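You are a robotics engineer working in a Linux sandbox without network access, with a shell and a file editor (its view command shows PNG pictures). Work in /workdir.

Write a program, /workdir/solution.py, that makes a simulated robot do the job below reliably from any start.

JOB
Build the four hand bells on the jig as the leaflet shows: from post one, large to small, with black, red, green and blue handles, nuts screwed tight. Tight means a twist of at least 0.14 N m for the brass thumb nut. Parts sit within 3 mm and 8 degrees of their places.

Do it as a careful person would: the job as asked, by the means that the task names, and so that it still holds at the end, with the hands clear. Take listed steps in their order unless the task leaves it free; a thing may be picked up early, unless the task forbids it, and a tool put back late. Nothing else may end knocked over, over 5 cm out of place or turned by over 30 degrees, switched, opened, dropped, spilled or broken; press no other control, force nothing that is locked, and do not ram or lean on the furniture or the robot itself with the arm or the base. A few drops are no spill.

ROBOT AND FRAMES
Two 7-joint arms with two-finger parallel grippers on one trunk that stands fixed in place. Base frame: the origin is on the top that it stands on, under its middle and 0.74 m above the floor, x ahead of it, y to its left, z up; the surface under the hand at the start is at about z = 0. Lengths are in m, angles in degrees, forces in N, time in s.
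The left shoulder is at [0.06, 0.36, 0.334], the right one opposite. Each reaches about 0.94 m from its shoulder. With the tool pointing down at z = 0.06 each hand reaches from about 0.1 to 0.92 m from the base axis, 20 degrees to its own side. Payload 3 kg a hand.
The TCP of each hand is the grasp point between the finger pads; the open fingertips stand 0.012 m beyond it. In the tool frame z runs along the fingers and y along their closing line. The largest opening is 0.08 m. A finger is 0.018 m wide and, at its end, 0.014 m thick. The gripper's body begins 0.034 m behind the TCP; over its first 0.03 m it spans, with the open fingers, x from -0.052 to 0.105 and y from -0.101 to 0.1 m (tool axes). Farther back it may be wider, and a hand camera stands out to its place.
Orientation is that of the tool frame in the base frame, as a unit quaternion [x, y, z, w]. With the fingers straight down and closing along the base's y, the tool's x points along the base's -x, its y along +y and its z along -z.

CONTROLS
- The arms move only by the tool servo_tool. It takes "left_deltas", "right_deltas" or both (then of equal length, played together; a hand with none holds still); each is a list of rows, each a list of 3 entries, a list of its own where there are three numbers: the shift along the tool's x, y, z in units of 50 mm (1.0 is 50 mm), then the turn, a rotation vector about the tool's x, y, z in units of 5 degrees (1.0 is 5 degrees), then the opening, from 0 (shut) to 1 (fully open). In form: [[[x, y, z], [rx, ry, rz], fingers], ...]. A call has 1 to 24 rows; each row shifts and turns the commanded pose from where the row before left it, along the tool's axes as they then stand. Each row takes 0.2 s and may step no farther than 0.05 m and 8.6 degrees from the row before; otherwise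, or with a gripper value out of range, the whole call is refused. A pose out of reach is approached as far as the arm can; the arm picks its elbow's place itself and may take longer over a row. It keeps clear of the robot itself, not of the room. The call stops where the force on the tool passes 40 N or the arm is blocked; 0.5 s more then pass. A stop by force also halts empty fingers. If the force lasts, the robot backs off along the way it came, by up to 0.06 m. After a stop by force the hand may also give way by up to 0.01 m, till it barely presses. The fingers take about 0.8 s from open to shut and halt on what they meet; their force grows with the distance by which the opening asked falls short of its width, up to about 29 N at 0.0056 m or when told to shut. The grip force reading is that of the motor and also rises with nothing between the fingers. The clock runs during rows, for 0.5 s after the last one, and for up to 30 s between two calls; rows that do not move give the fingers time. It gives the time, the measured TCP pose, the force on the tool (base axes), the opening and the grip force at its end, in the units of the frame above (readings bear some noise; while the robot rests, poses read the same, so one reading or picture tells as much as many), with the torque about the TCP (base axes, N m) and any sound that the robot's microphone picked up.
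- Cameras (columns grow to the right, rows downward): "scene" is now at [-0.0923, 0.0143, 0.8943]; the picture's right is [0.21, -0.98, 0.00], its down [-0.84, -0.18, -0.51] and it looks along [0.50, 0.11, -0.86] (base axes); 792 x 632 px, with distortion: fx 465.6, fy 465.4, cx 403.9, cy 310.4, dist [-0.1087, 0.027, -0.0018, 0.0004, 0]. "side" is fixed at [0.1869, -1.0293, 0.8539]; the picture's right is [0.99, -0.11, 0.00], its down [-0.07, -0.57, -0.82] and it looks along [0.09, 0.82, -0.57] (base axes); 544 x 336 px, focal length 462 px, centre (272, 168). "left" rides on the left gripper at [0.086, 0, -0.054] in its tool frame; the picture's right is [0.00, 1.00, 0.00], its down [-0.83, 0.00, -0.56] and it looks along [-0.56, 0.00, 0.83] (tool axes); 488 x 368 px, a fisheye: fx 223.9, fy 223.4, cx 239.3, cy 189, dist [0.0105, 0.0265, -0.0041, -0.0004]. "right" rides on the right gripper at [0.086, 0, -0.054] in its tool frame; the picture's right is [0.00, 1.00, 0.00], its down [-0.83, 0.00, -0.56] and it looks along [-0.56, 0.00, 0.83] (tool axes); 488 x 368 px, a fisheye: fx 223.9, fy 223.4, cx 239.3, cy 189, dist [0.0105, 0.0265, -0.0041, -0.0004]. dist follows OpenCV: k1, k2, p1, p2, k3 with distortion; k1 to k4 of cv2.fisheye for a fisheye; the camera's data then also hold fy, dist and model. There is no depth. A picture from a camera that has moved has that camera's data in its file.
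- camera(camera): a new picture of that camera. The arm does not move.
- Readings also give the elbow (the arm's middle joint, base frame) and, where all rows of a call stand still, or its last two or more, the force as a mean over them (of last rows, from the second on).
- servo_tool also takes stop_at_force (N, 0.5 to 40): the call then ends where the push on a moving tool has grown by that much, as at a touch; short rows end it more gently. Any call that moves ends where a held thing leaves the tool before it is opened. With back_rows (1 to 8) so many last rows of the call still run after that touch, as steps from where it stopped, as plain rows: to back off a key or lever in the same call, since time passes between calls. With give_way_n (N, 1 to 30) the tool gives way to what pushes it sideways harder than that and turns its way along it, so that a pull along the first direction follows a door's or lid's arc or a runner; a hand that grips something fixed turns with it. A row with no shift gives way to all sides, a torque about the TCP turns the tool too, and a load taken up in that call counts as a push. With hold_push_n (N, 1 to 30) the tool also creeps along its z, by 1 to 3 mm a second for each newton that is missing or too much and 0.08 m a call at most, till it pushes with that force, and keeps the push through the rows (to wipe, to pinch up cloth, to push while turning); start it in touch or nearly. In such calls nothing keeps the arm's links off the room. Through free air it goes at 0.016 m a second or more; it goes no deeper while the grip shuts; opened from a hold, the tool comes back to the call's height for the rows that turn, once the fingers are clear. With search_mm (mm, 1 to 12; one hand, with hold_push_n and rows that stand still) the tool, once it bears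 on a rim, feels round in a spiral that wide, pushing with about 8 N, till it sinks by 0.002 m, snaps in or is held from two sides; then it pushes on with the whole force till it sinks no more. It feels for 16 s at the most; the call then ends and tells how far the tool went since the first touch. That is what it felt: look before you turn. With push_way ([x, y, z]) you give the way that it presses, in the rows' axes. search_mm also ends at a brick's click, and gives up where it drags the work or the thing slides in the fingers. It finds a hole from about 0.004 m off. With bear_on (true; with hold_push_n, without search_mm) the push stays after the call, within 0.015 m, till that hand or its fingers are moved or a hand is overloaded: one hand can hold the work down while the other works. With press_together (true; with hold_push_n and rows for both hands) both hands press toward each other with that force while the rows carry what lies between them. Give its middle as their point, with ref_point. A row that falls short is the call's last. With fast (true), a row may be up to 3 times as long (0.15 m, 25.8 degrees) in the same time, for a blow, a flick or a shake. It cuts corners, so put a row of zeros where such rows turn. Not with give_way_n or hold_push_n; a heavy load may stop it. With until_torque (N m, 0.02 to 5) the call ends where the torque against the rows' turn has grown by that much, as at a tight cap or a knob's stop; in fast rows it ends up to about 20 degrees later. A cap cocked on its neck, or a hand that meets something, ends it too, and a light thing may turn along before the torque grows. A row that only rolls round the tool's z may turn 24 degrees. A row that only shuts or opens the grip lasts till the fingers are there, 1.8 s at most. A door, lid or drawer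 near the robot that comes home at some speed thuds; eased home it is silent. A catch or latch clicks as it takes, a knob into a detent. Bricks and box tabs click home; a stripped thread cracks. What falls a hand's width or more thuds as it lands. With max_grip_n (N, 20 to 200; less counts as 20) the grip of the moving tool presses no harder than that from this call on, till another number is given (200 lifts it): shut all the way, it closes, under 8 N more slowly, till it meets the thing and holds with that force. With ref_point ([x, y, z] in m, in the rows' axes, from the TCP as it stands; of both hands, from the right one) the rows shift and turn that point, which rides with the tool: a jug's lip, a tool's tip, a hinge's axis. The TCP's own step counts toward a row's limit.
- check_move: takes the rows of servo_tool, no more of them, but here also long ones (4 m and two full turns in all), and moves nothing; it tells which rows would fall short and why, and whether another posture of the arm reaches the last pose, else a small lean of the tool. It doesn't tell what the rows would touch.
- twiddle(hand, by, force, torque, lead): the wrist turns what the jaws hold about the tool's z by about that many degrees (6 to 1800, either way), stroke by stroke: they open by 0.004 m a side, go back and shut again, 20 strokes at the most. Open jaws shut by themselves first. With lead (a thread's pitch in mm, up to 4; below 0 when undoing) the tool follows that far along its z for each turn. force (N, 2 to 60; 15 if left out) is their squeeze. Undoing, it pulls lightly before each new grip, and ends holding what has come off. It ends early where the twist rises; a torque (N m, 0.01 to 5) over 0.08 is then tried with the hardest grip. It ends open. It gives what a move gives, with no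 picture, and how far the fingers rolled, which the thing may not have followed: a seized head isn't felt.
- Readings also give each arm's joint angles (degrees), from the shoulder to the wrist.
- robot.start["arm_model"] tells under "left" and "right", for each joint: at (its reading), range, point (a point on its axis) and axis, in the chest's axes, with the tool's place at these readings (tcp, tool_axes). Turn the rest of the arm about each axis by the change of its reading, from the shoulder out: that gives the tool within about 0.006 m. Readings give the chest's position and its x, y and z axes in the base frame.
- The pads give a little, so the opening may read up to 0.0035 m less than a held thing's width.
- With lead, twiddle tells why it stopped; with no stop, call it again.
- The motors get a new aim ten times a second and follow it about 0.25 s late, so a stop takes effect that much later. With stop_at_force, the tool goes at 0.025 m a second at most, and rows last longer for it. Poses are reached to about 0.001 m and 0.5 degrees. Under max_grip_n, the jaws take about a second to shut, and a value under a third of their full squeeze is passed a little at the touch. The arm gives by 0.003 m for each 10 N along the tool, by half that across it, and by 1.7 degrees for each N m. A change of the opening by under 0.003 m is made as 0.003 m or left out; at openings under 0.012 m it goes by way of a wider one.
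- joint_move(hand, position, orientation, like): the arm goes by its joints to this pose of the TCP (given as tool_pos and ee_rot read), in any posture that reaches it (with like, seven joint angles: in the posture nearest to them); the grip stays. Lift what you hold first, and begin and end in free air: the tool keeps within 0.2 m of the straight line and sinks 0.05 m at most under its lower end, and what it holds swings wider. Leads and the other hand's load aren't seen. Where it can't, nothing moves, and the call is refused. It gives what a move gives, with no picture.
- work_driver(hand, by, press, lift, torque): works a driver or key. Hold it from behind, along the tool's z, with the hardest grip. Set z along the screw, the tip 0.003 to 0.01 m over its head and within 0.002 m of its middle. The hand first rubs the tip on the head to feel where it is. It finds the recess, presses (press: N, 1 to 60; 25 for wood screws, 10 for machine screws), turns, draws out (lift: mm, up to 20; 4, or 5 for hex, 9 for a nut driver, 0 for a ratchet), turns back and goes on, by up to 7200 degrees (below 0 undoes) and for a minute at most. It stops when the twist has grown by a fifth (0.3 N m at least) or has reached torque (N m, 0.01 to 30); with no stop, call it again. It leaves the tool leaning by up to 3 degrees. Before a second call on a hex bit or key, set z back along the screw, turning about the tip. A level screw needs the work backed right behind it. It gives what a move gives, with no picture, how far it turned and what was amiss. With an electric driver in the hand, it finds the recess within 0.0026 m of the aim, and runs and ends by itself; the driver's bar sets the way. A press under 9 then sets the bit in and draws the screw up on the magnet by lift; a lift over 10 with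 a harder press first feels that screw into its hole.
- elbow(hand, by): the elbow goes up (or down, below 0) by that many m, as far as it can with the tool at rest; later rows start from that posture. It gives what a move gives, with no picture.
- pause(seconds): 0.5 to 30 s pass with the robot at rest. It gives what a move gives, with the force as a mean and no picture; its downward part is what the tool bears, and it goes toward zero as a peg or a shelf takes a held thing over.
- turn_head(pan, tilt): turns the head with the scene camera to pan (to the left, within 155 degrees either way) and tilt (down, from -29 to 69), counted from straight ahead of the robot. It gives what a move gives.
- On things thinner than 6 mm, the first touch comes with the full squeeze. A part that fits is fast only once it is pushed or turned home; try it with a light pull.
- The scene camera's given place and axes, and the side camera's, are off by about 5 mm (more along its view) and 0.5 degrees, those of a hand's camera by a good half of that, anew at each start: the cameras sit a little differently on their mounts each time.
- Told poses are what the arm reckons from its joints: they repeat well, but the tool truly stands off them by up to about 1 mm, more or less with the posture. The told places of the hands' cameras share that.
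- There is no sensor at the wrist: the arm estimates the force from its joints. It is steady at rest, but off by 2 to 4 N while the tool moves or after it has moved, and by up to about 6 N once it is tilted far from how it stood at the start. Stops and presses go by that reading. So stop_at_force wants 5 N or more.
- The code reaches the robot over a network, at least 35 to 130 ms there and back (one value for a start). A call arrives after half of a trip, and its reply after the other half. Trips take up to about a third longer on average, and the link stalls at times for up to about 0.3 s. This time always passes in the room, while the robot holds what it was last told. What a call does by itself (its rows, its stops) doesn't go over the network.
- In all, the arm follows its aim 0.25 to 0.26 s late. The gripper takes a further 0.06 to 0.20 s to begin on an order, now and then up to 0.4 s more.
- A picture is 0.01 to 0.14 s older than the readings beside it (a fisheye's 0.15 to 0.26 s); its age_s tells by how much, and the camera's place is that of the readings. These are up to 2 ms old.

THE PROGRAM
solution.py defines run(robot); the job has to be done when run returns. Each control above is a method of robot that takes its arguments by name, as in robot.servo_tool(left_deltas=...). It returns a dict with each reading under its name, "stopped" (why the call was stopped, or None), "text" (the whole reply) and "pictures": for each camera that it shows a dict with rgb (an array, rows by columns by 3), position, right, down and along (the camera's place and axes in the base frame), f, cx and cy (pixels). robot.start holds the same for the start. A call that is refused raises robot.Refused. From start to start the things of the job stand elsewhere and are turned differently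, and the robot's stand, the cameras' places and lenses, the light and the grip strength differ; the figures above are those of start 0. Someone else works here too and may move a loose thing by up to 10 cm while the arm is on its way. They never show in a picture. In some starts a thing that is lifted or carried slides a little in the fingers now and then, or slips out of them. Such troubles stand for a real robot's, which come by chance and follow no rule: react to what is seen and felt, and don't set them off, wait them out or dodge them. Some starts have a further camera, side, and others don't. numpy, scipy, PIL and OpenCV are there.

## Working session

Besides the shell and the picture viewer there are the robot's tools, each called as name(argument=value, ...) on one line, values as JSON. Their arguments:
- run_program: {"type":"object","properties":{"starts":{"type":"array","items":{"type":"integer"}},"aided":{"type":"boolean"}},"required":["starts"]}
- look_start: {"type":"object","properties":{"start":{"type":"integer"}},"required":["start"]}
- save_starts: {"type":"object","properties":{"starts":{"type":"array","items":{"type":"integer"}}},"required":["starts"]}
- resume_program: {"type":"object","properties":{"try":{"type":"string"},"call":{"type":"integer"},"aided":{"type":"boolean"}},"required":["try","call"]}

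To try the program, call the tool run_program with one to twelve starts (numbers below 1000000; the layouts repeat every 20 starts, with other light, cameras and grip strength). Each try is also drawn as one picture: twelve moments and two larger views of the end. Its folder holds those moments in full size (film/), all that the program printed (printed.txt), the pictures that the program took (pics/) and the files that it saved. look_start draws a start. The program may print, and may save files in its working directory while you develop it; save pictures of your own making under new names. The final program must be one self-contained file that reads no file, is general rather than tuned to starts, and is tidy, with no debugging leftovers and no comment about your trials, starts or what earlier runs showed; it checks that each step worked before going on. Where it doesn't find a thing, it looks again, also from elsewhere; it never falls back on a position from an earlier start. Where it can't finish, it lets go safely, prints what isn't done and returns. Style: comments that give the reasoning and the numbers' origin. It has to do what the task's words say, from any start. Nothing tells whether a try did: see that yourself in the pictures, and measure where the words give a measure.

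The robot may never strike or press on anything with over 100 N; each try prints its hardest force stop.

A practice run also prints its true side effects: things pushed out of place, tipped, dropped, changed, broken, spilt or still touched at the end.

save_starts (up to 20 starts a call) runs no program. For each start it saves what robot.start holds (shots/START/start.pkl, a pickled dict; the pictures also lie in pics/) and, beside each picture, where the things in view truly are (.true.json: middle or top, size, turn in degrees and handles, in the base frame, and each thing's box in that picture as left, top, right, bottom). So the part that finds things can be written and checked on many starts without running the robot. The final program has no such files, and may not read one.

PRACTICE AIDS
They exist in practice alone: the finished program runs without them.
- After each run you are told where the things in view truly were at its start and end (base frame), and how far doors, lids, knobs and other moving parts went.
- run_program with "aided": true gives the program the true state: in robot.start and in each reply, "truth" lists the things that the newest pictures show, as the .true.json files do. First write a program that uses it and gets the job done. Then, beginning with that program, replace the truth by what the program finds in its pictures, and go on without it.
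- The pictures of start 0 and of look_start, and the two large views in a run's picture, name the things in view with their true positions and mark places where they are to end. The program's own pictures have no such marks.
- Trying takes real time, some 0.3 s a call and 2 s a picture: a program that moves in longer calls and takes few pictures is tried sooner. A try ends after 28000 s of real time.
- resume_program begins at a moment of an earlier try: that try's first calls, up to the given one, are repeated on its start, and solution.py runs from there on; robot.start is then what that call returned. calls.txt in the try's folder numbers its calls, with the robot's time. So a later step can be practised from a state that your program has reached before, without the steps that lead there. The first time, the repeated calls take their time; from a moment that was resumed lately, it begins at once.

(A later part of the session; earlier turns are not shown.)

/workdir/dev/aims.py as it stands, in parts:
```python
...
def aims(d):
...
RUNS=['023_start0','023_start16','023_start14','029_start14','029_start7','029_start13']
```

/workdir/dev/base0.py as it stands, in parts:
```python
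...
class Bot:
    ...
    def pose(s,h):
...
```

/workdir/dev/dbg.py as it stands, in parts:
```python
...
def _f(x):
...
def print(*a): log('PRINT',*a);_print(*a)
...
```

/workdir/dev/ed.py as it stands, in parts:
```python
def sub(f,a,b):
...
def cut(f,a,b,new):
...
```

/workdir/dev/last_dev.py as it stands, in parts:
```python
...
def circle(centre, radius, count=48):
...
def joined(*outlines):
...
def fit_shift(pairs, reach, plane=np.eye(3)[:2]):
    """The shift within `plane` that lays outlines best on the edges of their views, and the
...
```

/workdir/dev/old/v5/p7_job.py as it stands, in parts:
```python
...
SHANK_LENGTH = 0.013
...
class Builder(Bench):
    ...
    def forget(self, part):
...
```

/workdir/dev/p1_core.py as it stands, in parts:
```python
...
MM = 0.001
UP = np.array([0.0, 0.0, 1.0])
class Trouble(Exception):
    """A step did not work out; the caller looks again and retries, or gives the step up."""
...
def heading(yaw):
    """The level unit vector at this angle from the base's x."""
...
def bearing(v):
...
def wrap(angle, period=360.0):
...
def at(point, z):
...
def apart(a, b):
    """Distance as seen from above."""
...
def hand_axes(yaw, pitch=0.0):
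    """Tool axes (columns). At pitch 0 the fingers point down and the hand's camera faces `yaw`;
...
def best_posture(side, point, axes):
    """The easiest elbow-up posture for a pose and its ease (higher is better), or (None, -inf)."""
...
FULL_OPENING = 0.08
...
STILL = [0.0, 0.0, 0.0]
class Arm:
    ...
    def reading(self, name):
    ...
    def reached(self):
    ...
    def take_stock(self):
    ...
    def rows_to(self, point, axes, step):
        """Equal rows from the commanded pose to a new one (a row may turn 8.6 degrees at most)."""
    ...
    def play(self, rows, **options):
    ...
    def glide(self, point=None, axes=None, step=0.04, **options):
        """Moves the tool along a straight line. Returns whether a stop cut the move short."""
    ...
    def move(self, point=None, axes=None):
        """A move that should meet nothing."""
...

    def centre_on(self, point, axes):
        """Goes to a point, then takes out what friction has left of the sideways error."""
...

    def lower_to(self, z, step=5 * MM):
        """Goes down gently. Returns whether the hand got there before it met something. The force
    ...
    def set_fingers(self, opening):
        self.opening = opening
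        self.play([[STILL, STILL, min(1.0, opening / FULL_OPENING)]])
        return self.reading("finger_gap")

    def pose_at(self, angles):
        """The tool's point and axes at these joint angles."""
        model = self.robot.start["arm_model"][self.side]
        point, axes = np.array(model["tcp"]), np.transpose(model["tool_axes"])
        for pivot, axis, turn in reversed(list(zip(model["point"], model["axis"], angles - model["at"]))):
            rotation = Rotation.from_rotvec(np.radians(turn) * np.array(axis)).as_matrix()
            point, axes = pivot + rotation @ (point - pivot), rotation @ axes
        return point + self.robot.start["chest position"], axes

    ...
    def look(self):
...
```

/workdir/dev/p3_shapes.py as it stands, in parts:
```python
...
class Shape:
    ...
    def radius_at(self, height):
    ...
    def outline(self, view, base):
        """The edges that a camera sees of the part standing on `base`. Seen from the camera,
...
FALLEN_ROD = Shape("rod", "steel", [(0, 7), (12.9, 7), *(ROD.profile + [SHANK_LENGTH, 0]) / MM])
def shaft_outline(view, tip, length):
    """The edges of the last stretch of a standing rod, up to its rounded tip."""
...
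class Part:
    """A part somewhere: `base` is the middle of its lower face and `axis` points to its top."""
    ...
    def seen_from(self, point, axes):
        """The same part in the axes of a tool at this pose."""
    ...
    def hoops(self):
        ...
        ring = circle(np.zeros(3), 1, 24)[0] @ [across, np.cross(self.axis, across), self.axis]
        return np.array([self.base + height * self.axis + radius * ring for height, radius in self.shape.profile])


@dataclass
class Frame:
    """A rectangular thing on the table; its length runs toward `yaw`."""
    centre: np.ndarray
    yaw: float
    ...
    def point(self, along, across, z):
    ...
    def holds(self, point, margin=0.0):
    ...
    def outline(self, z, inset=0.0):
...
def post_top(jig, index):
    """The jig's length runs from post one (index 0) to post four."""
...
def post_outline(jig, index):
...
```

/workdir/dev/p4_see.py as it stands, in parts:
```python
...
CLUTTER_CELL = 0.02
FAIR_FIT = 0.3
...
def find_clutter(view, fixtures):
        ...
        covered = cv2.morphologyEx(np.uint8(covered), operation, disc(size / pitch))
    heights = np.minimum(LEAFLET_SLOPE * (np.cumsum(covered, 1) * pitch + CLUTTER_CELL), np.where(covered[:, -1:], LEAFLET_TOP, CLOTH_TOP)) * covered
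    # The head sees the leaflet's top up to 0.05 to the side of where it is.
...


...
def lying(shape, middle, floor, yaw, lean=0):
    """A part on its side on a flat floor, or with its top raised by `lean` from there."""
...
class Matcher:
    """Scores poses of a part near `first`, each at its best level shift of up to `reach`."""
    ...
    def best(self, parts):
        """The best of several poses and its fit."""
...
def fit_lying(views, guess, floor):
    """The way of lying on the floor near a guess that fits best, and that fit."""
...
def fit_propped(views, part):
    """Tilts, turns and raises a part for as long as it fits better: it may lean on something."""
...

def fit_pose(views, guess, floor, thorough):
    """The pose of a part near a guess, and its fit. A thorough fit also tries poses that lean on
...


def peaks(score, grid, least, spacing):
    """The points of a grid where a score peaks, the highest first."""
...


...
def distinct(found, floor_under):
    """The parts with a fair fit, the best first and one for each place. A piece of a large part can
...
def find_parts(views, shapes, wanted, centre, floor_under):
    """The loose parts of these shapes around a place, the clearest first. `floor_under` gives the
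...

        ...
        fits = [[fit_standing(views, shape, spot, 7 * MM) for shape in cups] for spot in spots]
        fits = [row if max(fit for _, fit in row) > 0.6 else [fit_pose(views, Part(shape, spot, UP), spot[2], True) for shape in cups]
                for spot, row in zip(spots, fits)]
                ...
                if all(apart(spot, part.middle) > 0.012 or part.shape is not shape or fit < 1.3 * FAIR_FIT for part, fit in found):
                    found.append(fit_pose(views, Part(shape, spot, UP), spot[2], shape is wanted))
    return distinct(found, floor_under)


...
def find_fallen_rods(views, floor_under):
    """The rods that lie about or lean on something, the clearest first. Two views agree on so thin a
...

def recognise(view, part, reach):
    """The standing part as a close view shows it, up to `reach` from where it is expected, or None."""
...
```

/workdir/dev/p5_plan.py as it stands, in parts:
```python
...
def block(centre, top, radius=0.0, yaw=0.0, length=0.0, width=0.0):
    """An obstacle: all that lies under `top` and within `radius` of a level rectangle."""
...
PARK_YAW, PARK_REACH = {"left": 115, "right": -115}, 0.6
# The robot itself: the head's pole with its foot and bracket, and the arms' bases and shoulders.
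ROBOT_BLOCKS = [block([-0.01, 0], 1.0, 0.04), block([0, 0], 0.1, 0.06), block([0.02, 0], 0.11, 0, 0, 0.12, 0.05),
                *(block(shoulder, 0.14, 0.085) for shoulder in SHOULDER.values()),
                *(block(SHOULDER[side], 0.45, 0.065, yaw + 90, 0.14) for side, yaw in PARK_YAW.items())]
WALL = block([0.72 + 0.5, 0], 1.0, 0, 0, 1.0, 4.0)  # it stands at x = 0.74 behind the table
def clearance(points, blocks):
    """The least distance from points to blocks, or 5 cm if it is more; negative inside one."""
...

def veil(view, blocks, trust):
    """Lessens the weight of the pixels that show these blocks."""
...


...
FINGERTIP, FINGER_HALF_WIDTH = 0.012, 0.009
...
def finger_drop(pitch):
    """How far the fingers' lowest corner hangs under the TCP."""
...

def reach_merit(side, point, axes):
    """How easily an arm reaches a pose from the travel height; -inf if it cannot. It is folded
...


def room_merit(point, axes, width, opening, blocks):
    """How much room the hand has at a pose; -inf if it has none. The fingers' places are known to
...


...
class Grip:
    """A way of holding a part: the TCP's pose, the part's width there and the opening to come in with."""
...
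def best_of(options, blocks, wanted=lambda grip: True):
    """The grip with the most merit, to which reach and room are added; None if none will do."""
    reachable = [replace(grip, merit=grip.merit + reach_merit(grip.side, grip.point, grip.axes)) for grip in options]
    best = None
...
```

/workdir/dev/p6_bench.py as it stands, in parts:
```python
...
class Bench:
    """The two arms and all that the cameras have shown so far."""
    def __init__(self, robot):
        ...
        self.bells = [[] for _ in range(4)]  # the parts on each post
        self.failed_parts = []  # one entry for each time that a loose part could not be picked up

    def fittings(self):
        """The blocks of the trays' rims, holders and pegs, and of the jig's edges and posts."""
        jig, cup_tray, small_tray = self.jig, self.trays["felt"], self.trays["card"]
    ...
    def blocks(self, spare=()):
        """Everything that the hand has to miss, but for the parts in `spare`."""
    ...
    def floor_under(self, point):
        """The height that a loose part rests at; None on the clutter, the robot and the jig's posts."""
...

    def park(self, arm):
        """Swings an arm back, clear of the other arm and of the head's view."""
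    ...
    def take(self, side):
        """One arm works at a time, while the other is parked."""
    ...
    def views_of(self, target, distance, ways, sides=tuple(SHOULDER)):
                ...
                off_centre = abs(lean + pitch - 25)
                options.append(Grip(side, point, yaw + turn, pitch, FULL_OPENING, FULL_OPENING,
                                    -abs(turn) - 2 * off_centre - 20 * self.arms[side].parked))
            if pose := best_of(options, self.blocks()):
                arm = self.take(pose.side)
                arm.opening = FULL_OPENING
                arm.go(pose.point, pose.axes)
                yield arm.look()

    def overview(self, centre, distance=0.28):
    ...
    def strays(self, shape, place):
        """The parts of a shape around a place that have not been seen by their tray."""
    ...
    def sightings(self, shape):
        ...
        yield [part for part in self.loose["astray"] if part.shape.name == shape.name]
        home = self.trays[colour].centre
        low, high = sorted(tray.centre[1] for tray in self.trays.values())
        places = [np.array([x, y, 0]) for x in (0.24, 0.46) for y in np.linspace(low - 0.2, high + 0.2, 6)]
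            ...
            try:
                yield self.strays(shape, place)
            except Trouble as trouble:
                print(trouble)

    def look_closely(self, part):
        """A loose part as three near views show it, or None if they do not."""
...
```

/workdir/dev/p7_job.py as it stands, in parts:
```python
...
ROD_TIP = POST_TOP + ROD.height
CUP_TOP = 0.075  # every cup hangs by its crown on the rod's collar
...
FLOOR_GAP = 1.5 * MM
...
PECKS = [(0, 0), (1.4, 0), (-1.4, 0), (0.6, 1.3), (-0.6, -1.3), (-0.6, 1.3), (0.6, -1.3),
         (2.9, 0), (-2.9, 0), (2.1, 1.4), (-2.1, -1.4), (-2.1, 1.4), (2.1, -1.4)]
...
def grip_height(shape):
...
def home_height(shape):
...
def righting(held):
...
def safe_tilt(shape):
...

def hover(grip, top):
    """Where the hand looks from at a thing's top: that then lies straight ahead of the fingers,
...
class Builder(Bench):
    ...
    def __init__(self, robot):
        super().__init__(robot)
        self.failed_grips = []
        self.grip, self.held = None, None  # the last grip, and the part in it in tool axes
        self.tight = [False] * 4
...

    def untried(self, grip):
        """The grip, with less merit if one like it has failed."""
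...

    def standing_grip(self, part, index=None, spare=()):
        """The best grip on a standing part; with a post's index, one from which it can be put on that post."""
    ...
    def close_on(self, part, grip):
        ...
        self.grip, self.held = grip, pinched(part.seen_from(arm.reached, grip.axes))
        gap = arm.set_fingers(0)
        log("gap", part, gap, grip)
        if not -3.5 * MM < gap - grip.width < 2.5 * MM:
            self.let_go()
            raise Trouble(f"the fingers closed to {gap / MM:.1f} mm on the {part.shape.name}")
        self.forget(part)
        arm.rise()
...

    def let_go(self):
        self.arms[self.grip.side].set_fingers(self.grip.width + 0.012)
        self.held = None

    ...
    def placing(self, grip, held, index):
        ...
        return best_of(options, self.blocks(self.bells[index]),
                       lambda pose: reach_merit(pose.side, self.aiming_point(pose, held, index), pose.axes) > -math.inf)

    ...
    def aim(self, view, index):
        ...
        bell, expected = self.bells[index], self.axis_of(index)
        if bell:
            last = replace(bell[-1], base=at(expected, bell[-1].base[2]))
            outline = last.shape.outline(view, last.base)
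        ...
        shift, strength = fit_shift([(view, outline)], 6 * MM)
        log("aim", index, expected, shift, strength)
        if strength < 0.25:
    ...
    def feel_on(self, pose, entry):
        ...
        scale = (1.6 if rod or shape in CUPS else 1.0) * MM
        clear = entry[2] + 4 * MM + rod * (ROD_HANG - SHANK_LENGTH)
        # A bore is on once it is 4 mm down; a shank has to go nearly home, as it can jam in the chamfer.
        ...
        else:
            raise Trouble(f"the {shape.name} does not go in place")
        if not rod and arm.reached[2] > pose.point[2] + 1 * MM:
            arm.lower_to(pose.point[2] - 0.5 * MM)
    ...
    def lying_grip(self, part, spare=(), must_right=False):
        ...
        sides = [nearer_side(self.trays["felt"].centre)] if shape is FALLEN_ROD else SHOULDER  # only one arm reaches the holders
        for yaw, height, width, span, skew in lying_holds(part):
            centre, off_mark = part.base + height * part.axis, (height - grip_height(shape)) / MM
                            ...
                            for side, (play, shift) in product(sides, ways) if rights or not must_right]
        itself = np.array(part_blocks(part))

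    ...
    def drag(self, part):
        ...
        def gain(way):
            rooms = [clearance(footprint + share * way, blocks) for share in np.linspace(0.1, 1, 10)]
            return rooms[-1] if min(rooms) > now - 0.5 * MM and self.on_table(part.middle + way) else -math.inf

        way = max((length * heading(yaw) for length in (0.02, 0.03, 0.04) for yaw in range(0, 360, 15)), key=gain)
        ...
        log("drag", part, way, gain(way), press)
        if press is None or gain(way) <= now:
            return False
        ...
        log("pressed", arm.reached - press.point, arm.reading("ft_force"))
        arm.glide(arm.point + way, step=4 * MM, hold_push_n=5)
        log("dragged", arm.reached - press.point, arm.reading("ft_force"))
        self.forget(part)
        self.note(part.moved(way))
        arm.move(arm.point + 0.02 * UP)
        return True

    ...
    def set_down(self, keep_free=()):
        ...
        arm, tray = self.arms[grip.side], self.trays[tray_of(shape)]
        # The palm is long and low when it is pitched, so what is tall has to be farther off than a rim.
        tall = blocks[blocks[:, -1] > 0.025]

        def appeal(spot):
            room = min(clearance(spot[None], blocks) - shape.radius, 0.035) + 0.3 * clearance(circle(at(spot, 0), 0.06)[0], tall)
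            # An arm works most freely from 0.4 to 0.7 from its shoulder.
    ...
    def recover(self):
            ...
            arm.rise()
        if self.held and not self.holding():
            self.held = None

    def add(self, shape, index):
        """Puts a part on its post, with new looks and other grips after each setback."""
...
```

View /workdir/dev/a.png

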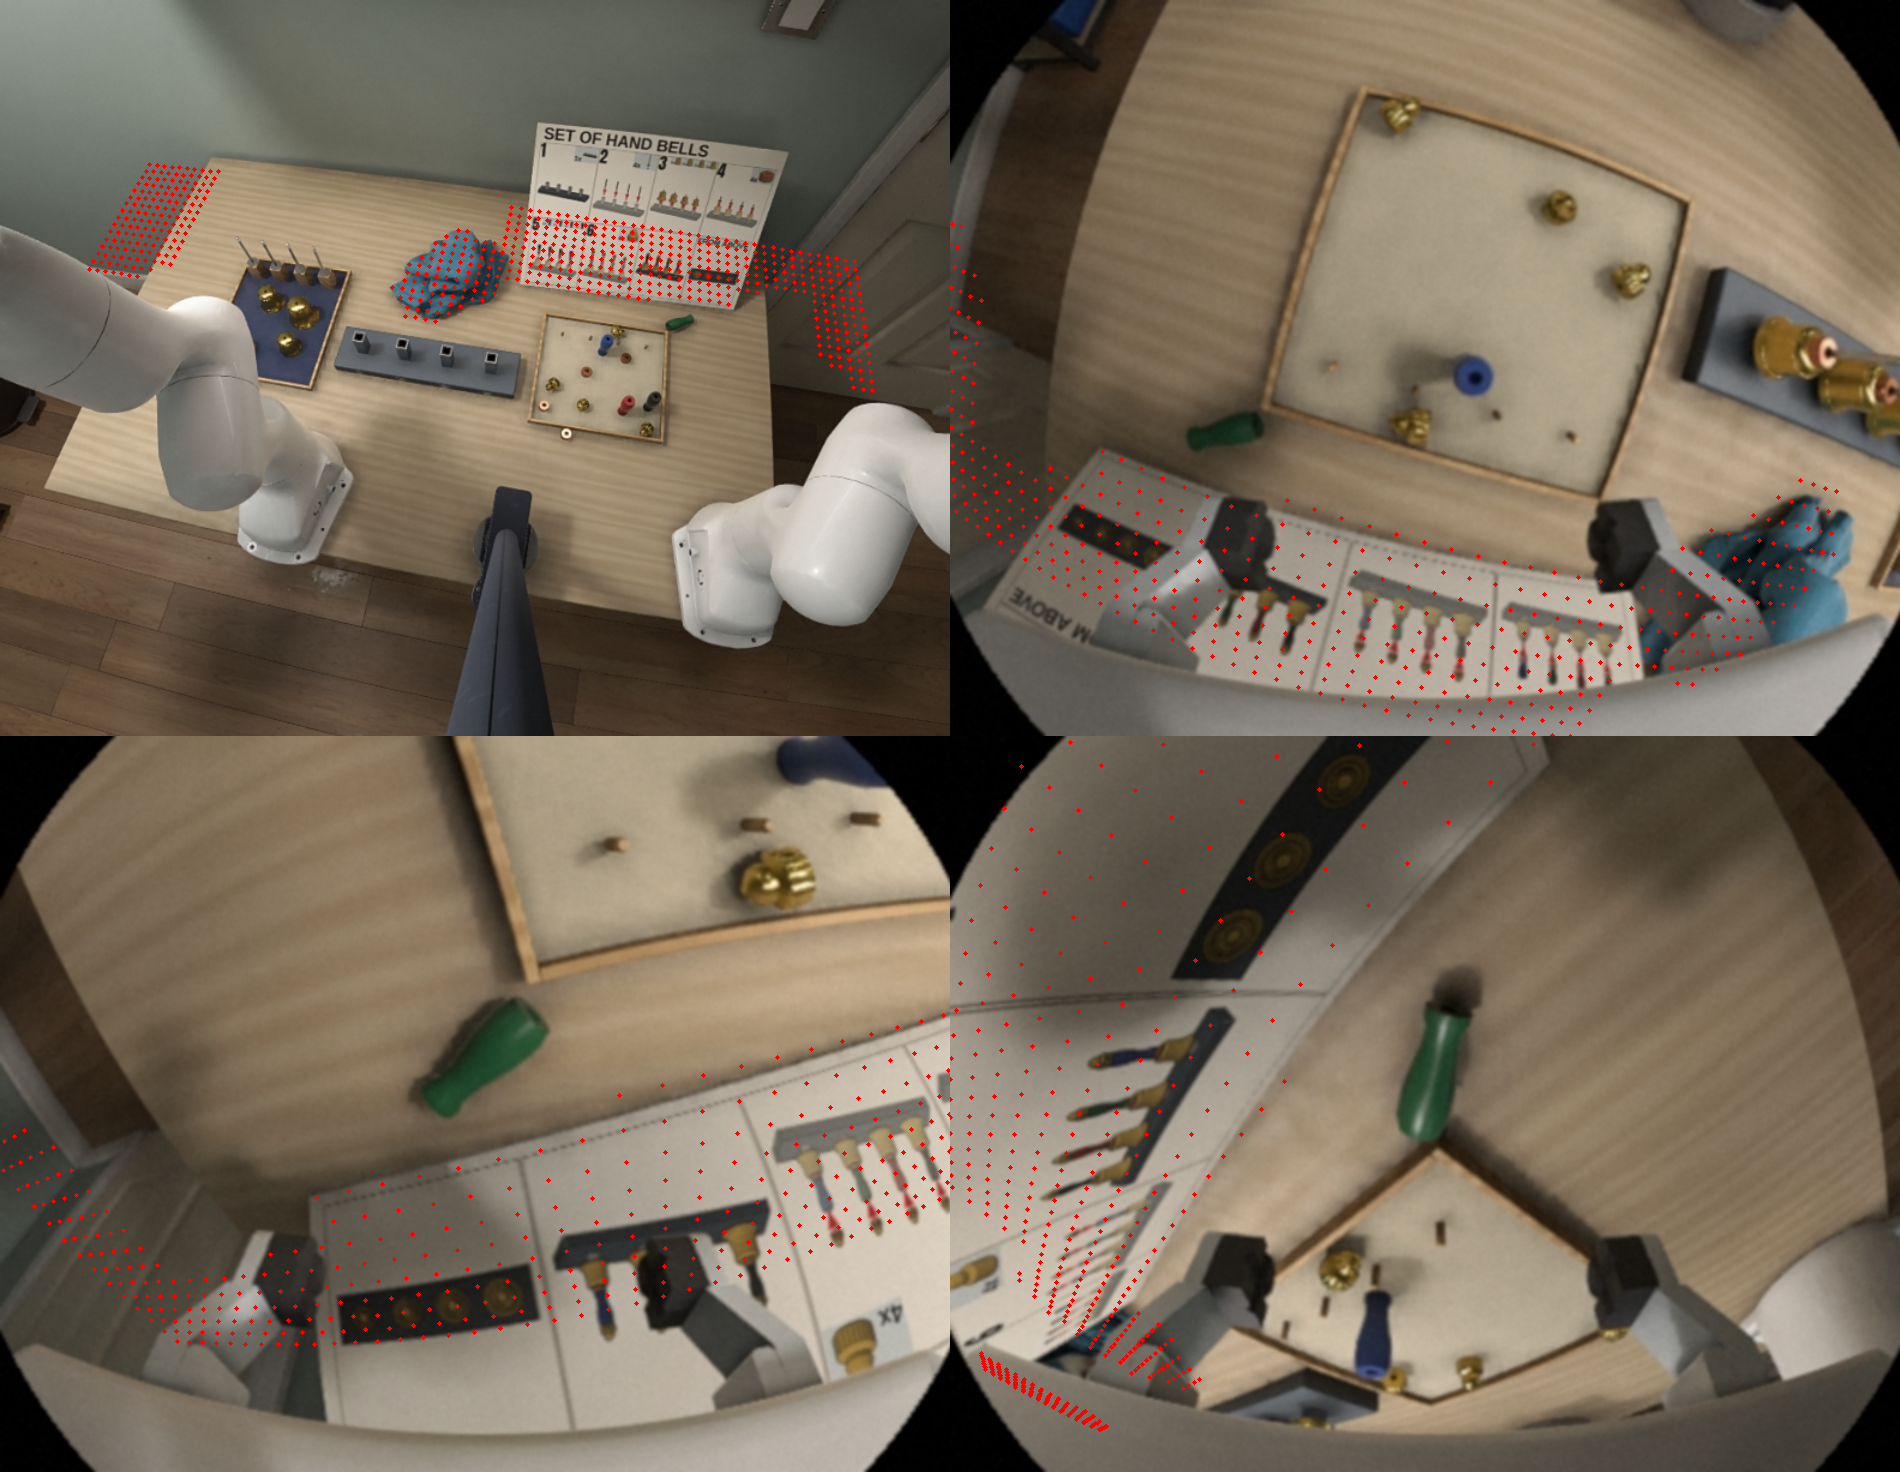

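```bash
cd /workdir/dev; cat > t.py <<'E'
from aims import *
for d in RUNS:
    row=''
    for a in aims(d):
        sh=a['held'].shape
        if sh not in (FERRULE,NUT,*HANDLES): continue
        v,i,e=a['v'],a['index'],a['exp']
        st=[Part(s,at(e,home_height(s)),UP) for s in (CUPS[i],FERRULE,HANDLES[i])][:1 if sh is FERRULE else 3 if sh is NUT else 2]
        O=[p.shape.outline(v,p.base) for p in st];shaft=shaft_outline(v,e,ROD_TIP-st[-1].top[2])
        s1,q1=fit_shift([(v,joined(*O,shaft))],6*MM)
        mv=lambda o:(o[0]+s1,o[1])
        s2,q2=fit_shift([(v,mv(joined(O[-1],shaft)))],1.0*MM)
        tip=shaft_outline(v,e,0.008)
        s3,q3=fit_shift([(v,mv(O[-1])),(v,mv(shaft)),(v,mv(tip))],1.5*MM)
        B=np.array([heading(a['yaw']),heading(a['yaw']+90)])*1e3
        f=lambda s:"%.1f,%.1f"%tuple(B@(s-a['shift']))
        pk=a['pecks'][-1].split()
        good='' if len(a['pecks'])==1 else f" WANT{PECKS[len(a['pecks'])-1]}"
        row+=f"{sh.name[:3]}{a['pitch']} {f(s1)} / {f(s1+s2)} / {f(s1+s3)}{good} | "
    print(d,row)
E
python t.py
```

```text
023_start0 fer0 -0.0,-0.0 / -0.0,-0.0 / -0.0,-0.0 | fer0 0.0,0.0 / 0.0,0.0 / 0.1,-0.1 | fer15 0.0,-0.0 / 0.0,-0.0 / -0.3,0.1 | fer0 0.0,0.0 / 0.0,0.0 / 0.0,0.2 | bla45 -0.4,0.1 / -0.0,-0.0 / -0.0,-0.2 | red0 0.1,0.0 / 0.0,0.0 / 0.5,0.2 | gre0 -0.1,0.0 / 0.0,0.0 / -0.4,-0.1 | blu15 0.0,0.0 / 0.0,0.0 / -0.3,1.0 WANT(0.6, 1.3) | nut0 0.1,0.0 / -0.0,-0.0 / 1.0,-0.1 | nut0 -0.0,-0.1 / -0.0,-0.0 / 0.7,-0.6 WANT(-0.6, -1.3) | nut0 0.0,-0.0 / 0.0,-0.0 / 0.2,-0.4 | nut0 0.1,-0.1 / 0.0,-0.0 / 0.1,0.1 | 
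023_start16 fer0 0.0,0.1 / 0.0,0.1 / 0.2,0.1 | fer30 -1.8,-0.5 / -1.8,-0.5 / -3.7,-1.1 WANT(-1.4, 0) | fer0 0.0,-0.1 / 0.0,-0.1 / 0.2,-0.1 | fer-15 0.1,0.1 / 0.1,0.1 / -0.4,-0.6 | bla0 0.2,-0.0 / -0.0,-0.0 / 0.1,-0.1 | red0 0.6,0.1 / 0.1,0.0 / -0.2,-0.1 | gre30 -0.2,-0.1 / 0.1,-0.1 / 0.8,-0.2 | blu30 -0.0,-0.2 / 0.2,-0.0 / 0.1,0.1 | nut15 -0.1,-0.0 / -0.1,0.1 / -0.1,0.2 | nut0 0.1,0.1 / 0.1,0.1 / 0.8,0.3 WANT(1.4, 0) | nut15 -1.1,-0.1 / 0.0,-0.1 / -0.1,-0.2 | nut0 -1.5,-0.1 / 0.0,0.0 / -1.0,0.0 WANT(-1.4, 0) | 
023_start14 fer0 -0.1,0.1 / -0.1,0.1 / 0.5,0.1 | fer0 0.0,-0.0 / 0.0,-0.0 / 0.7,-1.6 | fer0 0.0,0.0 / 0.0,0.0 / 0.1,-0.3 | fer15 0.1,0.0 / 0.1,0.0 / 0.0,0.0 WANT(1.4, 0) | bla0 -0.2,0.0 / -0.1,0.1 / -0.3,-0.2 | red0 -0.7,-0.1 / -0.4,-0.1 / 0.3,0.1 | gre0 -0.8,-0.1 / -0.0,-0.0 / -0.1,-0.2 | nut0 -0.0,0.0 / 0.1,0.0 / -0.8,0.0 | nut0 -0.2,0.0 / 0.0,0.0 / 0.0,0.0 | nut0 -1.5,-0.0 / -1.4,0.1 / 0.4,0.0 | 
029_start14 fer0 0.1,-0.1 / 0.1,-0.1 / -0.1,-0.1 | fer15 0.0,-0.0 / 0.0,-0.0 / 0.2,-0.2 | fer15 0.1,0.1 / 0.1,0.1 / -0.3,-0.1 | fer-15 0.0,-0.0 / 0.0,-0.0 / 0.1,0.1 | bla0 4.4,5.2 / 4.5,5.2 / 4.7,5.3 WANT(2.1, -1.4) | bla0 0.5,0.1 / 0.3,0.1 / -0.5,-0.1 | red0 -0.2,-0.1 / 0.1,-0.1 / 0.8,0.1 | gre0 -0.1,1.6 / -0.1,0.1 / 0.1,1.9 WANT(-1.4, 0) | blu-15 -0.4,0.0 / 0.0,0.0 / -0.4,0.1 | 
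029_start7 fer0 0.0,0.0 / 0.0,0.0 / -0.1,-0.1 | fer0 -0.1,0.1 / -0.1,0.1 / 0.2,0.1 | fer0 -0.1,-0.1 / -0.1,-0.1 / -1.3,-0.1 | fer0 0.0,0.0 / 0.0,0.0 / 0.1,0.1 | bla30 0.1,-0.1 / 0.1,-0.0 / 0.0,-0.1 | red30 0.0,-0.1 / 0.0,-0.0 / 0.5,1.0 WANT(2.9, 0) | 
029_start13 fer15 0.0,0.0 / 0.0,0.0 / -0.3,0.1 | fer15 0.0,0.0 / 0.0,0.0 / -0.1,-0.1 | fer15 0.0,0.1 / 0.0,0.1 / 0.1,-0.0 | fer30 -0.1,0.1 / -0.1,0.1 / -0.4,0.3 | bla15 0.4,0.1 / 0.0,0.0 / 0.2,-0.1 | red0 -0.1,0.0 / -0.1,0.0 / -0.4,0.1 | gre0 -0.3,0.1 / 0.0,0.1 / 0.0,-0.1 | 
```

```bash
cd /workdir/dev; cat ed.py; mkdir -p old/v6; cp p*.py old/v6/; cat > e1.py <<'E'
from ed import *
# ---- core
sub('p1_core.py','''        self.play([[STILL, STILL, min(1.0, opening / FULL_OPENING)]])
        return self.reading("finger_gap")
''','''        self.play([[STILL, STILL, min(1.0, opening / FULL_OPENING)]])

    def squeeze(self, width):
        """Shuts the fingers on something about `width` wide, and returns the gap. They come in by
        steps, since a blow from one finger can shoot a round part out sideways. Under 0.012 they
        cannot be stepped."""
        steps = np.arange(self.opening - 4 * MM, max(width - 3 * MM, 0.012), -4 * MM)
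        self.opening = 0
        self.play([[STILL, STILL, float(opening / FULL_OPENING)] for opening in (*steps, 0)])
        return self.reading("finger_gap")
''')
sub('p1_core.py','''    def centre_on(self''','''    def shove(self, shift, **options):
        """A short move in contact, after which the hand need not be where it was sent."""
        self.play(self.rows_to(self.point + shift, self.axes, 4 * MM), **options)
        self.take_stock()

    def centre_on(self''')
# ---- shapes
sub('p3_shapes.py','''        return np.array([self.base + height * self.axis + radius * ring for height, radius in self.shape.profile])
''','''        return np.array([self.base + height * self.axis + radius * ring for height, radius in self.shape.profile])

    def surface(self):
        """Close-set points all over the part's side."""
        hoops = self.hoops()
        return np.linspace(hoops[:-1], hoops[1:], 30).reshape(-1, 3)
''')
# ---- see
sub('p4_see.py','(np.cumsum(covered, 1) * pitch + CLUTTER_CELL)','(np.cumsum(covered, 1) * pitch + CLUTTER_CELL / 2)')
s=open('p4_see.py').read()
a=s.index('def fit_pose(');b=s.index('def peaks(')
s=s[:a]+'''def fit_flat(views, guess, floor_under):
    """The pose on the flat floor near a guess that fits best, standing or lying, and its fit."""
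    for _ in range(2):
        floor = floor_under(guess.middle)
        results = [fit_lying(views, guess, floor)]
        if guess.shape is not FALLEN_ROD:
            standing = Part(guess.shape, at(guess.middle, floor), UP)
            results.append(Matcher(views, standing, 10 * MM).best([standing]))
        guess, fit = max(results, key=lambda result: result[1])
        # Near a rim, the guess may have been on the wrong side of it.
        if floor_under(guess.middle) == floor:
            return guess, fit
    return guess, 0.0


def fit_pose(views, guess, floor_under, thorough):
    """The pose of a part near a guess, and its fit. A thorough fit also tries poses that lean on
    something, and takes one if it is clearly better than any on the flat floor."""
    flat, fit = fit_flat(views, guess, floor_under)
    if not thorough or fit > 2 * FAIR_FIT or (fit < 0.4 * FAIR_FIT and guess.upright):
        return flat, fit
    floor = floor_under(flat.middle)
    side = fit_lying(views, flat, floor)[0]
    starts = [Part(flat.shape, at(flat.middle, floor), UP) if guess.upright else guess,
              *(lying(flat.shape, side.middle, floor, bearing(side.axis) + turn, lean) for turn, lean in ((0, 0), (0, 22), (180, 0)))]
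    propped, propped_fit = max((fit_propped(views, start) for start in starts), key=lambda result: result[1])
    flat, fit = max((flat, fit), fit_flat(views, propped, floor_under), key=lambda result: result[1])
    return (propped, propped_fit) if propped_fit > fit + 0.06 and not propped.upright else (flat, fit)


'''+s[b:]
open('p4_see.py','w').write(s)
E
grep -n "floor_under" p4_see.py p6_bench.py p7_job.py bm.py | cut -c1-170
```

```text
def sub(f,a,b):
    s=open(f).read(); assert s.count(a)==1,(f,a,s.count(a)); open(f,'w').write(s.replace(a,b))
def cut(f,a,b,new):
    s=open(f).read(); assert s.count(a)==1,(f,a,s.count(a)); i=s.index(a); j=s.index(b,i) if b else len(s); open(f,'w').write(s[:i]+new+s[j:])
p4_see.py:281:def distinct(found, floor_under):
p4_see.py:287:        if fit > least_fit(part.shape) and floor_under(part.middle) is not None and not any(part.overlaps(other) for other in parts):
p4_see.py:292:def find_parts(views, shapes, wanted, centre, floor_under):
p4_see.py:293:    """The loose parts of these shapes around a place, the clearest first. `floor_under` gives the
p4_see.py:298:        return [at(spot, floor_under(spot)) for spot in spots if floor_under(spot) is not None]
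p4_see.py:323:    return distinct(found, floor_under)
p4_see.py:342:def find_fallen_rods(views, floor_under):
p4_see.py:353:            if (floor := floor_under(at(spot, 0))) is not None:
p4_see.py:355:    return distinct(found, floor_under)
p6_bench.py:52:    def floor_under(self, point):
p6_bench.py:165:        self.loose[colour] = find_parts(self.masked(views), shapes, wanted, tray.centre, self.floor_under)
p6_bench.py:186:            return [rod for rod in find_fallen_rods(self.masked(views, FALLEN_ROD), self.floor_under)
p6_bench.py:189:        return [part for part in find_parts(self.masked(views), [shape], shape, place, self.floor_under)
p6_bench.py:213:        seen, fit = fit_pose(self.masked(views, part.shape), part, self.floor_under(part.middle), True) if views else (part, 0)
p6_bench.py:216:        if fit < least_fit(part.shape) or self.floor_under(seen.middle) is None:
p7_job.py:277:        shape, floor, options = part.shape, self.floor_under(part.middle), []
p7_job.py:306:        footprint = surface * [1, 1, 0] + (self.floor_under(part.middle) + 2 * MM) * UP
p7_job.py:369:            if self.on_table(spot) and self.floor_under(spot) is not None and all(apart(spot, other) > 0.025 for other in spots):
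p7_job.py:370:                spots.append(at(spot, self.floor_under(spot)))
bm.py:44:        t0=time.process_time();F=find_fallen_rods(vs,b.floor_under) if rods else find_parts(vs,shapes,wanted,centre,b.floor_under);dt=time.process_time()-t0
```

```bash
cd /workdir/dev; cat > e2.py <<'E'
exec(open('e1.py').read())
import re
s=open('p4_see.py').read()
s=s.replace('def fit_flat(views, guess, floor_under):','def fit_flat(views, guess, table):').replace('def fit_pose(views, guess, floor_under, thorough):','def fit_pose(views, guess, table, thorough):')
s=s.replace('fit_flat(views, guess, floor_under)','fit_flat(views, guess, table)').replace('fit_flat(views, propped, floor_under)','fit_flat(views, propped, table)')
s=s.replace('floor = floor_under(','floor = table.floor_under(').replace('if floor_under(guess.middle) == floor','if table.floor_under(guess.middle) == floor')
s=s.replace('def distinct(found, floor_under):','def distinct(found, table):').replace('floor_under(part.middle) is not None and not','table.is_open(part.middle) and not').replace('distinct(found, floor_under)','distinct(found, table)')
open('p4_see.py','w').write(s)
sub('p4_see.py','''def find_parts(views, shapes, wanted, centre, floor_under):
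    """The loose parts of these shapes around a place, the clearest first. `floor_under` gives the
    height that a part would rest at, or None where no loose part can be."""''','''def find_parts(views, shapes, wanted, centre, table):
    """The loose parts of these shapes around a place, the clearest first. `table` is the Bench."""''')
sub('p4_see.py','return [at(spot, floor_under(spot)) for spot in spots if floor_under(spot) is not None]','return [at(spot, table.floor_under(spot)) for spot in spots if table.is_open(spot)]')
sub('p4_see.py','fit_pose(views, Part(shape, spot, UP), spot[2], True)','fit_pose(views, Part(shape, spot, UP), table, True)')
sub('p4_see.py','fit_pose(views, Part(shape, spot, UP), spot[2], shape is wanted)','fit_pose(views, Part(shape, spot, UP), table, shape is wanted)')
sub('p4_see.py','def find_fallen_rods(views, floor_under):','def find_fallen_rods(views, table):')
sub('p4_see.py','''            if (floor := floor_under(at(spot, 0))) is not None:
                found.append(fit_pose(views, lying(FALLEN_ROD, at(spot, 0), floor, yaw, lean), floor, True))''','''            if table.is_open(spot := at(spot, 0)):
                found.append(fit_pose(views, lying(FALLEN_ROD, spot, table.floor_under(spot), yaw, lean), table, True))''')
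sub('p4_see.py','''def recognise(view''','''def fit_tip(view, parts, tip):
    """The shift from `tip` to where a view shows the tip of a rod that carries these parts, and the
    strength of the edges. All of the parts together are not misled by a highlight; but the rod may
    lean a little, so the last millimetre is left to what lies nearest to its tip."""
    outlines = [part.shape.outline(view, at(tip, part.base[2])) for part in parts if part.shape is not ROD or len(parts) == 1]
    shaft = shaft_outline(view, tip, ROD_TIP - (parts[-1].top[2] if len(parts) > 1 else CUP_TOP))
    shift, strength = fit_shift([(view, joined(*outlines, shaft))], 6 * MM)
    nearest = outlines[-1], shaft, shaft_outline(view, tip, 8 * MM)
    return shift + fit_shift([(view, (points + shift, tangents)) for points, tangents in nearest], 1 * MM)[0], strength


def recognise(view''')
# ---- plan
cut('p5_plan.py','def reach_merit(','def room_merit(','''def reach_merit(grip):
    """How easily an arm reaches a pose from the travel height; -inf if it cannot."""
    if grip.point[2] > TRAVEL_Z:
        return -math.inf
    return rounded_reach_merit(grip.side, tuple(grip.point.round(2)), round(grip.yaw) % 360, round(grip.pitch))


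@cache
def rounded_reach_merit(side, point, yaw, pitch):
    axes, merit = hand_axes(yaw, pitch), 25
    # The arm is folded most where its wrist passes the shoulder's height.
    for z in (point[2], max(point[2], SHOULDER[side][2] + HAND_LENGTH * axes[2, 2]), TRAVEL_Z):
        merit = min(merit, best_posture(side, at(point, z), axes)[1])
        if merit == -math.inf:
            return merit
    # An arm that reaches across the robot has to pass the head's pole: their radii add up to 0.11.
    gap = min(apart(link, POLE) for link in np.linspace(SHOULDER[side], point - HAND_LENGTH * axes[:, 2], 20))
    return merit - 2000 * max(0, 0.16 - gap) if gap > 0.125 else -math.inf


''')
sub('p5_plan.py','''ROBOT_BLOCKS = [block([-0.01, 0], 1.0, 0.04),''','''POLE = (-0.01, 0)
ROBOT_BLOCKS = [block(POLE, 1.0, 0.04),''')
sub('p5_plan.py','''# The robot itself: the head's pole with its foot and bracket, and the arms' bases and shoulders.
POLE = (-0.01, 0)
''','''POLE = (-0.01, 0)
# The robot itself: the head's pole with its foot and bracket, and the arms' bases and shoulders.
''')
sub('p5_plan.py','reach_merit(grip.side, grip.point, grip.axes)','reach_merit(grip)')
# ---- bench
cut('p6_bench.py','    def floor_under(','    def park(','''    def floor_under(self, point):
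        """The height that a loose part rests at."""
        if self.jig.holds(point):
            return PLATE_TOP
        return TRAY_FLOOR if any(tray.holds(point, -RIM_WIDTH / 2) for tray in self.trays.values()) else 0.0

    def is_open(self, point):
        """Whether a loose part can be at a point: not within the clutter, the robot or the jig's posts.
        Seven cells of the clutter lie around a point inside it, and about half as many at its edge."""
        in_clutter = (np.linalg.norm(self.clutter[:, :2] - point[:2], axis=1) < 1.5 * CLUTTER_CELL).sum() > 5
        on_post = any(apart(point, post_top(self.jig, index)) < POST_WIDTH for index in range(4))
        return not in_clutter and not on_post and clearance(at(point, 0)[None], np.array([*ROBOT_BLOCKS, WALL])) >= 0

    def untried(self, grip):
        """The grip, with less merit if one like it has failed."""
        alike = sum(apart(grip.point, old.point) < 0.012 and abs(wrap(grip.yaw - old.yaw, 180)) < 25 for old in self.failed_grips)
        return replace(grip, merit=grip.merit - 60 * alike)

''')
sub('p6_bench.py','''could not be picked up
''','''could not be picked up
        self.failed_grips = []  # likewise for the poses of a hand that led to nothing
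        self.lost_at = {}  # for a shape: where such a part last slipped from the fingers
''')
sub('p6_bench.py','''                options.append(Grip(side, point, yaw + turn, pitch, FULL_OPENING, FULL_OPENING,
                                    -abs(turn) - 2 * off_centre - 20 * self.arms[side].parked))
            if pose := best_of(options, self.blocks()):
                arm = self.take(pose.side)
                arm.opening = FULL_OPENING
                arm.go(pose.point, pose.axes)
                yield arm.look()
''','''                options.append(self.untried(Grip(side, point, yaw + turn, pitch, FULL_OPENING, FULL_OPENING,
                                                 -abs(turn) - 2 * off_centre - 20 * self.arms[side].parked)))
            if pose := best_of(options, self.blocks()):
                arm = self.take(pose.side)
                arm.opening = FULL_OPENING
                try:
                    arm.go(pose.point, pose.axes)
                except Short:
                    self.failed_grips.append(pose)
                else:
                    yield arm.look()
''')
s=open('p6_bench.py').read();s=s.replace('tray.centre, self.floor_under)','tray.centre, self)').replace('FALLEN_ROD), self.floor_under)','FALLEN_ROD), self)').replace('shape, place, self.floor_under)','shape, place, self)')
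s=s.replace('part, self.floor_under(part.middle), True)','part, self, True)').replace('self.floor_under(seen.middle) is None','not self.is_open(seen.middle)');open('p6_bench.py','w').write(s)
sub('p6_bench.py','''        home = self.trays[colour].centre
''','''        home = self.lost_at.get(shape.name, self.trays[colour].centre)
''')
sub('p6_bench.py','''            try:
                yield self.strays(shape, place)
            except Trouble as trouble:
                print(trouble)
''','''            try:
                parts = self.strays(shape, place)
            except Trouble as trouble:
                print(trouble)
            else:
                self.loose["astray"] += parts
                yield parts
''')
# ---- job
sub('p7_job.py','''        self.failed_grips = []
''','')
cut('p7_job.py','    def untried(','    def standing_grip(','')
sub('p7_job.py','''        gap = arm.set_fingers(0)
        log("gap", part, gap, grip)
        if not -3.5 * MM < gap - grip.width < 2.5 * MM:
            self.let_go()
            raise Trouble(f"the fingers closed to {gap / MM:.1f} mm on the {part.shape.name}")
''','''        gap = arm.squeeze(grip.width)
        log("gap", part, gap, grip)
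        if gap > grip.width + 2.5 * MM and not part.upright:
            # It has stayed askew, which will do for laying it down elsewhere.
            self.grip, self.held = replace(grip, width=gap), part.seen_from(arm.reached, grip.axes)
        # The pads give, so the gap may read 3.5 mm short.
        if not -3.5 * MM < gap - self.grip.width < 2.5 * MM:
            self.let_go(grip.opening)
            raise Trouble(f"the fingers closed to {gap / MM:.1f} mm on the {part.shape.name}")
''')
sub('p7_job.py','''    def let_go(self):
        self.arms[self.grip.side].set_fingers(self.grip.width + 0.012)
''','''    def let_go(self, opening=None):
        self.arms[self.grip.side].set_fingers(opening or self.grip.width + 0.012)
''')
sub('p7_job.py','''lambda pose: reach_merit(pose.side, self.aiming_point(pose, held, index), pose.axes) > -math.inf)''','''lambda pose: reach_merit(replace(pose, point=self.aiming_point(pose, held, index))) > -math.inf)''')
cut('p7_job.py','''        if bell:
            last = replace(''','''        log("aim"''','''        shift, strength = fit_tip(view, bell, expected) if bell else fit_shift([(view, post_outline(self.jig, index))], 6 * MM)
''')
cut('p7_job.py','        clear = entry[2] + 4 * MM','        else:\n            raise Trouble(f"the {shape.name} does not go','''        # How deep to feel, and from which depth on the part is surely in. A shank can jam in the chamfer,
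        # a nut stops at its thread, and the others can catch where the rod thickens, 8 to 10 mm down.
        depth, enough = (SHANK_LENGTH + 0.5 * MM, 8 * MM) if rod else (7.5 * MM, 3.5 * MM) if shape is NUT else (9 * MM, 7 * MM)
        tries = [(*offset, 0) for offset in PECKS + PECKS[:1]]
        tries[3:3] = [(0, 0, twist) for twist in TWISTS if rod]
        meets, above = entry[2], 8 * MM + rod * (ROD_HANG - SHANK_LENGTH)
        arm.move(at(entry, arm.point[2]))
        for forward, sideways, twist in tries:
            axes = hand_axes(pose.yaw + twist, pose.pitch)
            spot = entry + (pose.axes - axes) @ self.held.base + scale * (forward * heading(pose.yaw) + sideways * heading(pose.yaw + 90))
            arm.centre_on(at(spot, meets + above), axes)
            arm.lower_to(meets - depth, step=2 * MM)
            self.check_hold()
            log("peck", forward, sideways, twist, (arm.reached - entry), arm.reading("finger_gap"))
            if arm.reached[2] < meets - enough:
                break
            # A part that has slid down in the fingers meets the rod early. A rod's clapper does so too.
            meets = meets if rod else max(meets, arm.reached[2])
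            arm.move(at(arm.point, meets + above))
''')
sub('p7_job.py','''        if self.held and not self.holding():
            self.held = None
''','''        if self.held and not self.holding():
            self.lost_at[self.held.shape.name] = at(self.arms[self.grip.side].point, 0)
            self.held = None
''')
E
python e2.py; sed -n '/def lying_holds/,/^def hover/p;/def lying_grip/,/def drag/p' p7_job.py | head -5
```

```text
def lying_holds(part):
    """Yields the ways to close on a part that does not stand: the hand's yaw, the height on the part's
    axis, the part's width there, the opening to come in with, and the sine of the skew between them."""
    shape = part.shape
    rod = shape is FALLEN_ROD
```

```bash
cd /workdir/dev; cat > e3.py <<'E'
from ed import *
cut('p7_job.py','def lying_holds(','def hover(','''def lying_holds(part):
    """Yields the ways to close on a part that does not stand: the hand's yaw, the point between the
    fingers, how far (mm) that is from the usual place, the span that they have to straddle, and the
    sine of their skew. Fingers that close askew mostly turn a part till it lies along their pads."""
    shape, surface = part.shape, part.surface()
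    rod = shape is FALLEN_ROD
    for turn, off_mark in product(range(0, 360, 15), (0, -10, -19, 10, 20, 30) if rod else (0,)):
        yaw = bearing(part.axis) + turn
        across = heading(yaw + 90)
        skew = abs(part.axis @ across)
        height = grip_height(shape) + off_mark * MM if rod else np.interp(skew, (0.2, 1), (grip_height(shape), shape.height / 2))
        centre = part.base + height * part.axis
        between = (surface - centre)[abs((surface - centre) @ heading(yaw)) < FINGER_HALF_WIDTH + 1 * MM] @ across
        yield yaw, centre + (between.min() + between.max()) / 2 * across, off_mark, np.ptp(between), skew


''')
cut('p7_job.py','        for yaw, height, width, span, skew in lying_holds','        itself = np.array','''        thickness = 2 * shape.radius_at(grip_height(shape))
        for yaw, centre, off_mark, span, skew in lying_holds(part):
            square = skew < 0.2
            width = thickness if square else min(thickness, shape.height)
            pitches = (45, 35, 25, 12, 0, -12, -22, -30) if square else () if must_right else (0, 20, 40, -20)
            for pitch, extra in product(pitches, (0, 5, 10)):
                # The hand draws back along its fingers till they clear the floor, or a rim as well.
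                axes = hand_axes(yaw, pitch)
                back = max(0, floor + FLOOR_GAP + finger_drop(pitch) - centre[2]) / math.cos(math.radians(pitch)) + extra * MM
                if extra and back > FINGERTIP + thickness / 8 - 1 * MM:
                    continue
                point = centre - back * axes[:, 2]
                tilt = righting(pinched(part.seen_from(point, axes)))[1]
                rights = square and tilt <= safe_tilt(shape) and off_mark > -15
                awkward = 4 * back / MM + abs(pitch) + 20 * skew + 120 * skew * math.sqrt(max(0, 1 - skew ** 2))
                merit = (200 - 2 * tilt - 100 * skew - 8 * extra if rights else -awkward) - abs(off_mark)
                options += [self.untried(Grip(side, point + shift * MM * heading(yaw), yaw, pitch, width, span + play * MM,
                                              merit - abs(play - 12) - 3 * abs(shift) - 20 * self.arms[side].parked, rights))
                            for side, (play, shift) in product(sides, ((12, 0), (7, 0), (20, 0), (8, 3), (8, -3)))
                            if span + play * MM <= FULL_OPENING and (rights or not must_right)]
''')
sub('p7_job.py','''            return rooms[-1] if min(rooms) > now - 0.5 * MM and self.on_table(part.middle + way) else -math.inf
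''','''            if min(rooms) < now - 0.5 * MM or rooms[-1] <= now or not self.on_table(part.middle + way):
                return -math.inf
            return rooms[-1] + elbow_room(part.middle + way, blocks)
''')
sub('p7_job.py','gain(way) <= now:','gain(way) == -math.inf:')
sub('p7_job.py','''        arm.glide(arm.point + way, step=4 * MM, hold_push_n=5)
''','''        arm.shove(way, hold_push_n=5)
''')
sub('p7_job.py','''        arm.move(arm.point + 0.02 * UP)
        return True''','''        arm.shove(0.02 * UP)
        return True''')
sub('p7_job.py','''        # The palm is long and low when it is pitched, so what is tall has to be farther off than a rim.
        tall = blocks[blocks[:, -1] > 0.025]

''','''
''')
sub('p7_job.py','0.3 * clearance(circle(at(spot, 0), 0.06)[0], tall)','elbow_room(spot, blocks)')
sub('p7_job.py','self.floor_under(spot) is not None','self.is_open(spot)')
sub('p5_plan.py','def veil(','''def elbow_room(spot, blocks):
    """A bonus, as a length, for a spot far from what is taller than a rim: the palm is long and low."""
    return 0.3 * clearance(circle(at(spot, 0), 0.06)[0], blocks[blocks[:, -1] > 0.025])


def veil(''')
E
python e3.py; cat > t.py <<'E'
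from rep import *
import time
exec(open('dbg.py').read().split('_N=')[0])
def tryit(d,call,txt):
    b=replay(d,call);p=parse_parts(txt)[0];b.forget(p)
    t=time.time();g=b.grip_on(p,0);print(d,call,txt,_f(g) if g else None,g and (round(g.width*1e3),round(g.opening*1e3),g.rights),round(time.time()-t,1))
for c,t in ((570,'green handle@(474,-284,8)ax120/88'),(594,'green handle@(479,-297,8)ax126/88'),(799,'green handle@(489,-265,8)ax136/88'),(911,'green handle@(497,-267,8)ax142/88')): tryit('029_start7',c,t)
for c,t in ((239,'largest cup@(281,421,34)ax-166/103'),(294,'largest cup@(287,435,34)ax-164/103'),(408,'largest cup@(296,436,34)ax180/103'),(591,'largest cup@(328,455,34)ax128/103')): tryit('029_start14',c,t)
tryit('029_start13',700,'green handle@(43,20,8)ax8/88')
tryit('029_start13',700,'green handle@(73,20,8)ax8/88')
E
python t.py
```

```text
029_start7 570 green handle@(474,-284,8)ax120/88 <l (461.3,-261.4,15.9) y375 p-20 o42 m-30> (21, 63, np.False_) 4.6
029_start7 594 green handle@(479,-297,8)ax126/88 <l (460.1,-276.3,15.9) y366 p-20 o45 m-20> (21, 66, np.False_) 4.0
029_start7 799 green handle@(489,-265,8)ax136/88 <l (461.9,-239.3,15.9) y346 p-20 o22 m-21> (21, 42, np.False_) 3.9
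029_start7 911 green handle@(497,-267,8)ax142/88 <l (467.4,-244.3,15.9) y352 p-20 o22 m-21> (21, 42, np.False_) 3.5
029_start14 239 largest cup@(281,421,34)ax-166/103 None None 1.2
029_start14 294 largest cup@(287,435,34)ax-164/103 None None 1.3
029_start14 408 largest cup@(296,436,34)ax180/103 <l (275.0,445.4,36.1) y450 p40 o23 m-69> (40, 63, np.False_) 1.3
029_start14 591 largest cup@(328,455,34)ax128/103 <l (317.8,473.6,37.8) y398 p20 o27 m-9> (40, 67, np.False_) 1.0
029_start13 700 green handle@(43,20,8)ax8/88 None None 1.0
029_start13 700 green handle@(73,20,8)ax8/88 None None 1.2
```

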